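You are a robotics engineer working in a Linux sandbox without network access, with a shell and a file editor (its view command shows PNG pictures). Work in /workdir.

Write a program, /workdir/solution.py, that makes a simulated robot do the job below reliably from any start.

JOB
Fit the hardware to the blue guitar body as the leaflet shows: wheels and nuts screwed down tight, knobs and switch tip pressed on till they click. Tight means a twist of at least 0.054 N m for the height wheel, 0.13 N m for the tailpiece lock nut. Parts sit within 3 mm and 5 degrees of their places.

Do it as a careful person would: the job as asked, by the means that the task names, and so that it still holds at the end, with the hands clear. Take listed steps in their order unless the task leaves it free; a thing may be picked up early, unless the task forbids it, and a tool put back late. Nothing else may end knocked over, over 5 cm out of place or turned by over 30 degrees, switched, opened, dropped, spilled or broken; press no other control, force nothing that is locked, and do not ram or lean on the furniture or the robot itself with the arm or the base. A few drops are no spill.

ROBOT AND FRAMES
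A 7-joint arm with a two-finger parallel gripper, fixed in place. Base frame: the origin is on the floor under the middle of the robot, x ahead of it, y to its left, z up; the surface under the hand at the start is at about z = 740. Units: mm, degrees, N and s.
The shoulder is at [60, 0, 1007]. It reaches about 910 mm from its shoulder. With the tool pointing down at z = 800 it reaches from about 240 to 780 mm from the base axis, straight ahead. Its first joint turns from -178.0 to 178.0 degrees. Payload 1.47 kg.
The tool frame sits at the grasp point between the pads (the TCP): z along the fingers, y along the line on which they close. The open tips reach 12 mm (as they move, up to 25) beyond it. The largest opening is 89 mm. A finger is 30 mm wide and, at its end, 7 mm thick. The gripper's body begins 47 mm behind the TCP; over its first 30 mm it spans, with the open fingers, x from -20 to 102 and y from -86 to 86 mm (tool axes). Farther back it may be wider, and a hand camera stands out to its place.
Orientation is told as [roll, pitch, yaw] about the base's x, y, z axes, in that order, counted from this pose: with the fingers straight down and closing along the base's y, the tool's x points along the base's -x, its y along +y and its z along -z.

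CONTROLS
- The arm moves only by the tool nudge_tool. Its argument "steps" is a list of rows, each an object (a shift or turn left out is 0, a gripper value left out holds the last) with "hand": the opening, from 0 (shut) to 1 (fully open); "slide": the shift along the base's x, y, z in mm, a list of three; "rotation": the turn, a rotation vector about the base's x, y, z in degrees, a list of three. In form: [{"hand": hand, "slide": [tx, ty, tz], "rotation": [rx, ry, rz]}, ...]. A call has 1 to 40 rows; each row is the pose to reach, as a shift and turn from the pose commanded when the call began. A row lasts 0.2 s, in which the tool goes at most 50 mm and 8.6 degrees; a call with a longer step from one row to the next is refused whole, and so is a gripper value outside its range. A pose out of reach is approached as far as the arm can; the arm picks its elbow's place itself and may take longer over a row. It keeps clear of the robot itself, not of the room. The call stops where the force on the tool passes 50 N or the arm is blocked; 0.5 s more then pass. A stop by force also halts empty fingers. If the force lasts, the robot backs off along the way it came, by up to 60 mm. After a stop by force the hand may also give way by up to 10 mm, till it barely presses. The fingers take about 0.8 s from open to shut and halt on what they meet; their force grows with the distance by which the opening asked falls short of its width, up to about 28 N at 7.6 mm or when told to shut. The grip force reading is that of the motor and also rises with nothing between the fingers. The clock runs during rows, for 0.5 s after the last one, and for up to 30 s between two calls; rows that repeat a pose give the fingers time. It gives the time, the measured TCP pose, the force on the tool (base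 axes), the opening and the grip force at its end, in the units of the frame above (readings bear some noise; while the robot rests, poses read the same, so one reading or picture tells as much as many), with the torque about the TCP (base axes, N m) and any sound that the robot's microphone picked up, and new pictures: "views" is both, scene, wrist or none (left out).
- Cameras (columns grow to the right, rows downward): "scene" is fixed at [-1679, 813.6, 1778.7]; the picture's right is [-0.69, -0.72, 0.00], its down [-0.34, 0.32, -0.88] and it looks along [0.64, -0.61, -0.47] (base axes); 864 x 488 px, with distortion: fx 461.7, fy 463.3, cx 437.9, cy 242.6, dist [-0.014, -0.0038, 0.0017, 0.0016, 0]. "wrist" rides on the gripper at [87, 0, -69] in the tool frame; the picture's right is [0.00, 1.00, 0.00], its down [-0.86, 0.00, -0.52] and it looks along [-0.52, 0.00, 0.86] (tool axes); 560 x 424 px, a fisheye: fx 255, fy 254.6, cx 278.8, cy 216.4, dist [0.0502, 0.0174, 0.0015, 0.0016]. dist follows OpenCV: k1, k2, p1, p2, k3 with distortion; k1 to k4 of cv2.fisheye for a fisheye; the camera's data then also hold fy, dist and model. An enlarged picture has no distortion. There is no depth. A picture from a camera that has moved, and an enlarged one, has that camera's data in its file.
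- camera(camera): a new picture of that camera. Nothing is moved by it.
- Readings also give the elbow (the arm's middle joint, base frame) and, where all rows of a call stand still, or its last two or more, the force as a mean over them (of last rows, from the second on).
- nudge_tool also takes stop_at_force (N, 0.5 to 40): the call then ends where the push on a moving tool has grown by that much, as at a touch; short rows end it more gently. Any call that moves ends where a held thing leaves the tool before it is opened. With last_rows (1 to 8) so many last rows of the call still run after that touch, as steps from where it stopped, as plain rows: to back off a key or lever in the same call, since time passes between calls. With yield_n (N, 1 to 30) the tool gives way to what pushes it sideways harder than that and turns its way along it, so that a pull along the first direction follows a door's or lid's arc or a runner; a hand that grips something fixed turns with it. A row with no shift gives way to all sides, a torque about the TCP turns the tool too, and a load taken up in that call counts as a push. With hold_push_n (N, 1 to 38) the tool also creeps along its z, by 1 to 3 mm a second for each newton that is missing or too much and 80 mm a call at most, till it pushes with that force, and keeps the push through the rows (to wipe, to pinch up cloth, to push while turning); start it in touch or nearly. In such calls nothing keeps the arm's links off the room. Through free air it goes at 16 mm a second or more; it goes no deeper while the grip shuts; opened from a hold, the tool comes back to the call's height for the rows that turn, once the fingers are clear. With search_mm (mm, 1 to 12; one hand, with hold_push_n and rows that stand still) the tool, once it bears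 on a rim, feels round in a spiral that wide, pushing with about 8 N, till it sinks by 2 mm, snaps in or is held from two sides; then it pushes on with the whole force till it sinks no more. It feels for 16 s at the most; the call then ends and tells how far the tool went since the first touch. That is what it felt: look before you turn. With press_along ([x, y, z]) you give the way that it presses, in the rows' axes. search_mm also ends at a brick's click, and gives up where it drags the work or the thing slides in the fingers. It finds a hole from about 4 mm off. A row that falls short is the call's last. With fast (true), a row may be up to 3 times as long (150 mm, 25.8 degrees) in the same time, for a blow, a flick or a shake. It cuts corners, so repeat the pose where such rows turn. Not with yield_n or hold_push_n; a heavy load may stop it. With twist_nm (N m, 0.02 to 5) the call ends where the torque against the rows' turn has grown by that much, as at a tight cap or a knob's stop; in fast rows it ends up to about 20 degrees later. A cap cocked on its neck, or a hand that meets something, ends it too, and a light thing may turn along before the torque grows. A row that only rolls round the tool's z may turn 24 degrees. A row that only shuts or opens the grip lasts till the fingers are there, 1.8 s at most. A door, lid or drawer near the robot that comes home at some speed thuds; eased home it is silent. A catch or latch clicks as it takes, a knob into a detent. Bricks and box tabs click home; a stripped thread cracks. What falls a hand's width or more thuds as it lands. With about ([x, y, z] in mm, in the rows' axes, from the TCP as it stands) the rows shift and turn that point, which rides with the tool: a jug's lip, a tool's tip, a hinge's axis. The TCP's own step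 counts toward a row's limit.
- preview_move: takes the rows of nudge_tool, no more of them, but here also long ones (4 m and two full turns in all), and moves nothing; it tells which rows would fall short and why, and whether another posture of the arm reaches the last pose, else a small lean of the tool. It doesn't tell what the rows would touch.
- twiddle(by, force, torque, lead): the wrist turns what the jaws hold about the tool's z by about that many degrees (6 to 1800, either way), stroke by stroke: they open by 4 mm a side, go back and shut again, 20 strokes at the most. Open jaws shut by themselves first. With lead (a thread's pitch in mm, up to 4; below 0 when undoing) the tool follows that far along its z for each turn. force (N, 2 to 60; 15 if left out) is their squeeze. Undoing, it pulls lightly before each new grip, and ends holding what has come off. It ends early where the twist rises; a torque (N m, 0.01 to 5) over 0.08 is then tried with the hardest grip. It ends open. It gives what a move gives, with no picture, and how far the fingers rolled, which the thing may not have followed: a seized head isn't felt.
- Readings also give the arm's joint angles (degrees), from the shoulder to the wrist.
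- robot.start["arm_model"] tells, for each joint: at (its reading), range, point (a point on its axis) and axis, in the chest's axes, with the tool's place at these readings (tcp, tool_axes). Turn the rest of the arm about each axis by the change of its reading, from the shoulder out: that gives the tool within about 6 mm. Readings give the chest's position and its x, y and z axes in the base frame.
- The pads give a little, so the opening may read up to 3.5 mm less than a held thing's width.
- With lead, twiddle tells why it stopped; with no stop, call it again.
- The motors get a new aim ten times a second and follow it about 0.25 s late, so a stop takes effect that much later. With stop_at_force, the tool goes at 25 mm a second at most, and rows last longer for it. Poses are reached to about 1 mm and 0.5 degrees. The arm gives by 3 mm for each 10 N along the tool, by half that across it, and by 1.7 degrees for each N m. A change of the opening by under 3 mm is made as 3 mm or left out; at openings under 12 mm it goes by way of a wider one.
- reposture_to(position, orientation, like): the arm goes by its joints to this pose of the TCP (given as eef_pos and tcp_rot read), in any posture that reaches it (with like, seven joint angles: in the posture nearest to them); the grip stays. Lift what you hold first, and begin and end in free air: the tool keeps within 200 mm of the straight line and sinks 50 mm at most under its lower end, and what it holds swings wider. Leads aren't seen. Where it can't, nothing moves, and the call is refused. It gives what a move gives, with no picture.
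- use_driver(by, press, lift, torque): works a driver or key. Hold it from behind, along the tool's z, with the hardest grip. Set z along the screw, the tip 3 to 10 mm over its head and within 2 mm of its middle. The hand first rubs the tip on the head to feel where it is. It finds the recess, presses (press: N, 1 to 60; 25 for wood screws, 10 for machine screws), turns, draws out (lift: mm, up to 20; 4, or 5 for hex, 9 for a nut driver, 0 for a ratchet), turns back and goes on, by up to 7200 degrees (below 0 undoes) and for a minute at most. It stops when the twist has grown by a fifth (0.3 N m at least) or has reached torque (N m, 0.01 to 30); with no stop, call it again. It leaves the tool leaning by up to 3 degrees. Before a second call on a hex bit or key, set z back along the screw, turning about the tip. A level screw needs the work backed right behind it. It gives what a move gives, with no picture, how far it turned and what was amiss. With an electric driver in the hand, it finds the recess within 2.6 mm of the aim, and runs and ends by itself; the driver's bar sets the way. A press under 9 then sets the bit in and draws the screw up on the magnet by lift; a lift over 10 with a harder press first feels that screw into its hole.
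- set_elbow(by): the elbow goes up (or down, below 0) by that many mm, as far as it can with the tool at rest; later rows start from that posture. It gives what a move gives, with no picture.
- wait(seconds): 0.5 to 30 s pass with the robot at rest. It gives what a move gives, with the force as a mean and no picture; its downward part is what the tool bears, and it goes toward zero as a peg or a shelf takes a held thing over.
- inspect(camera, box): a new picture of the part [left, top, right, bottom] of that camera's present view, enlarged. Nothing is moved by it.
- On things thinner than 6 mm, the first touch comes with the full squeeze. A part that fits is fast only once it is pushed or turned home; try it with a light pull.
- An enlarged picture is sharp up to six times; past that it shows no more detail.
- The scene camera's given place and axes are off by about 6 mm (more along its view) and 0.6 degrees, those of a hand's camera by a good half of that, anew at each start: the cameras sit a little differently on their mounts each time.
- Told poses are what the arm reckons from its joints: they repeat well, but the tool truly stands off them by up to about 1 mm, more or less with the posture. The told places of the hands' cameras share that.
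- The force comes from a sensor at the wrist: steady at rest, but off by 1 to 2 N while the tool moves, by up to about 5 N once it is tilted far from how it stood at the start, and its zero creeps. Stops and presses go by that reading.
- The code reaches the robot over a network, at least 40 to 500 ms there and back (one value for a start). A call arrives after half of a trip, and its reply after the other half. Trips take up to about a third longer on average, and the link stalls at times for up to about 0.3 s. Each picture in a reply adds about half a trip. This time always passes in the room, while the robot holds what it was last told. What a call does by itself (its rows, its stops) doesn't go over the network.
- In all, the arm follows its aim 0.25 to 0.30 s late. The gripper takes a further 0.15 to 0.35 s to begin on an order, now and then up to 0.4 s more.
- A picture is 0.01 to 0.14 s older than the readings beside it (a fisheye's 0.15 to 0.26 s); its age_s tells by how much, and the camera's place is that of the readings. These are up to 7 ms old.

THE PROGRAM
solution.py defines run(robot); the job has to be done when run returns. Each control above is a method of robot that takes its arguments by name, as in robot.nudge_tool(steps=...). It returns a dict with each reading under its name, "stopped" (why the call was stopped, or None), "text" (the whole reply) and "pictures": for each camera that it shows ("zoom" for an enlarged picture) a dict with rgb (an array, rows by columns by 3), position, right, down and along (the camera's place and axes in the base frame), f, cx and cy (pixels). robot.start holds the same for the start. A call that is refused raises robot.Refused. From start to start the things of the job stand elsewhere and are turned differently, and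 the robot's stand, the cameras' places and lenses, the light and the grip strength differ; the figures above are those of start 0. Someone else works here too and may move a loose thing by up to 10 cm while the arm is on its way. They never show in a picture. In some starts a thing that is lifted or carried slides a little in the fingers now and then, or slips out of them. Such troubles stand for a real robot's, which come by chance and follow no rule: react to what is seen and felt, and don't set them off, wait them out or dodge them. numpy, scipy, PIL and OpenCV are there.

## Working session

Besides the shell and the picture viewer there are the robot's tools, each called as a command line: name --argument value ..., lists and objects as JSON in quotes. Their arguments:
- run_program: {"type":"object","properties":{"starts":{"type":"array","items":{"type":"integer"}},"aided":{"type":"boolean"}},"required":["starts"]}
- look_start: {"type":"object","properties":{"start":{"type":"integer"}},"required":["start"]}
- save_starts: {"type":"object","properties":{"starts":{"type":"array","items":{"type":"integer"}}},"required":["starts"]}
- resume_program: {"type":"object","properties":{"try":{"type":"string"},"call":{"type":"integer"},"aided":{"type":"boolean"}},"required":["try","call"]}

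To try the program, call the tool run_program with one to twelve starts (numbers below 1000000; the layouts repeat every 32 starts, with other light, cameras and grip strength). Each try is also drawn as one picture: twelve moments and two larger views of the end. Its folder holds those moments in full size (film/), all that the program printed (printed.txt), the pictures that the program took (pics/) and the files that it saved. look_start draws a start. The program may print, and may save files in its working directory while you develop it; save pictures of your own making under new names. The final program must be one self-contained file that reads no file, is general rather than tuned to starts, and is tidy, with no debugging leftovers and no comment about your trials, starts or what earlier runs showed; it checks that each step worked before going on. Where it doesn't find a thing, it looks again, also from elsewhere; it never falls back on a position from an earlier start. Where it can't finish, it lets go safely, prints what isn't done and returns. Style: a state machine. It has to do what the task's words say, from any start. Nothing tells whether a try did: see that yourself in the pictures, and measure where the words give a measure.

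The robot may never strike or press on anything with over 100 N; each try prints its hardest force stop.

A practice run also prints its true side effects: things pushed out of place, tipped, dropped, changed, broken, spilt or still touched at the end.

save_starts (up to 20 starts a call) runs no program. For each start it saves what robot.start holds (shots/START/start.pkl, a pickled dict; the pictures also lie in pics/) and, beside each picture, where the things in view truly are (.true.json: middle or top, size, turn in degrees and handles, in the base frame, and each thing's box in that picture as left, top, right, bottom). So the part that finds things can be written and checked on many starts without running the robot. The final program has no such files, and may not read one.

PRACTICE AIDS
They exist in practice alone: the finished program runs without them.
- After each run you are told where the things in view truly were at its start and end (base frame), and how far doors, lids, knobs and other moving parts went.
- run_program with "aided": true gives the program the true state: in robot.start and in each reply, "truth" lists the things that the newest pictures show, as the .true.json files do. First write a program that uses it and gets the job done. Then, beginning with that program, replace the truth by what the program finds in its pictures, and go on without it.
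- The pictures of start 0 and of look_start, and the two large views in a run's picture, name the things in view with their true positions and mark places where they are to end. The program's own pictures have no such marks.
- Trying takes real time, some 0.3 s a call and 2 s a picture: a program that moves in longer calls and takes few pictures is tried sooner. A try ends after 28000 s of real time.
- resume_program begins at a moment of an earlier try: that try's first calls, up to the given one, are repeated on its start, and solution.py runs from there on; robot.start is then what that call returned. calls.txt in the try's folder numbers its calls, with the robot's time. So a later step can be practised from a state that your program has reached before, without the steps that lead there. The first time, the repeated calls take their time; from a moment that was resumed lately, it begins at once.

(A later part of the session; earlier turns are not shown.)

View /tmp/seq.png

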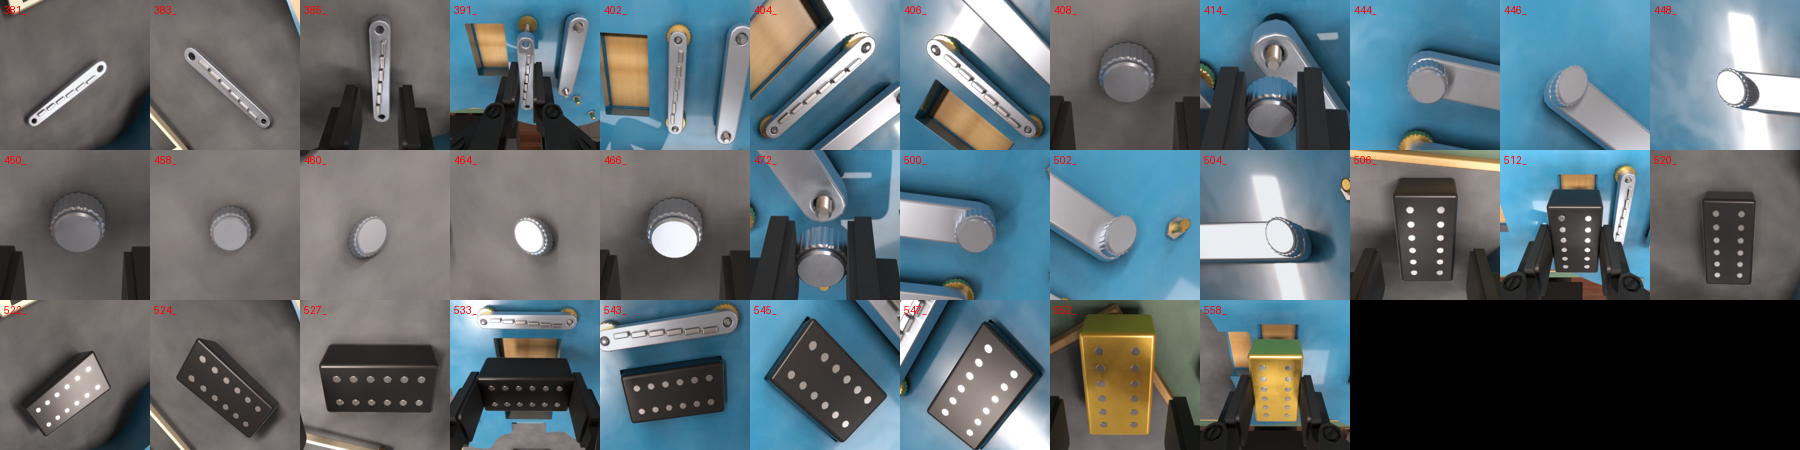

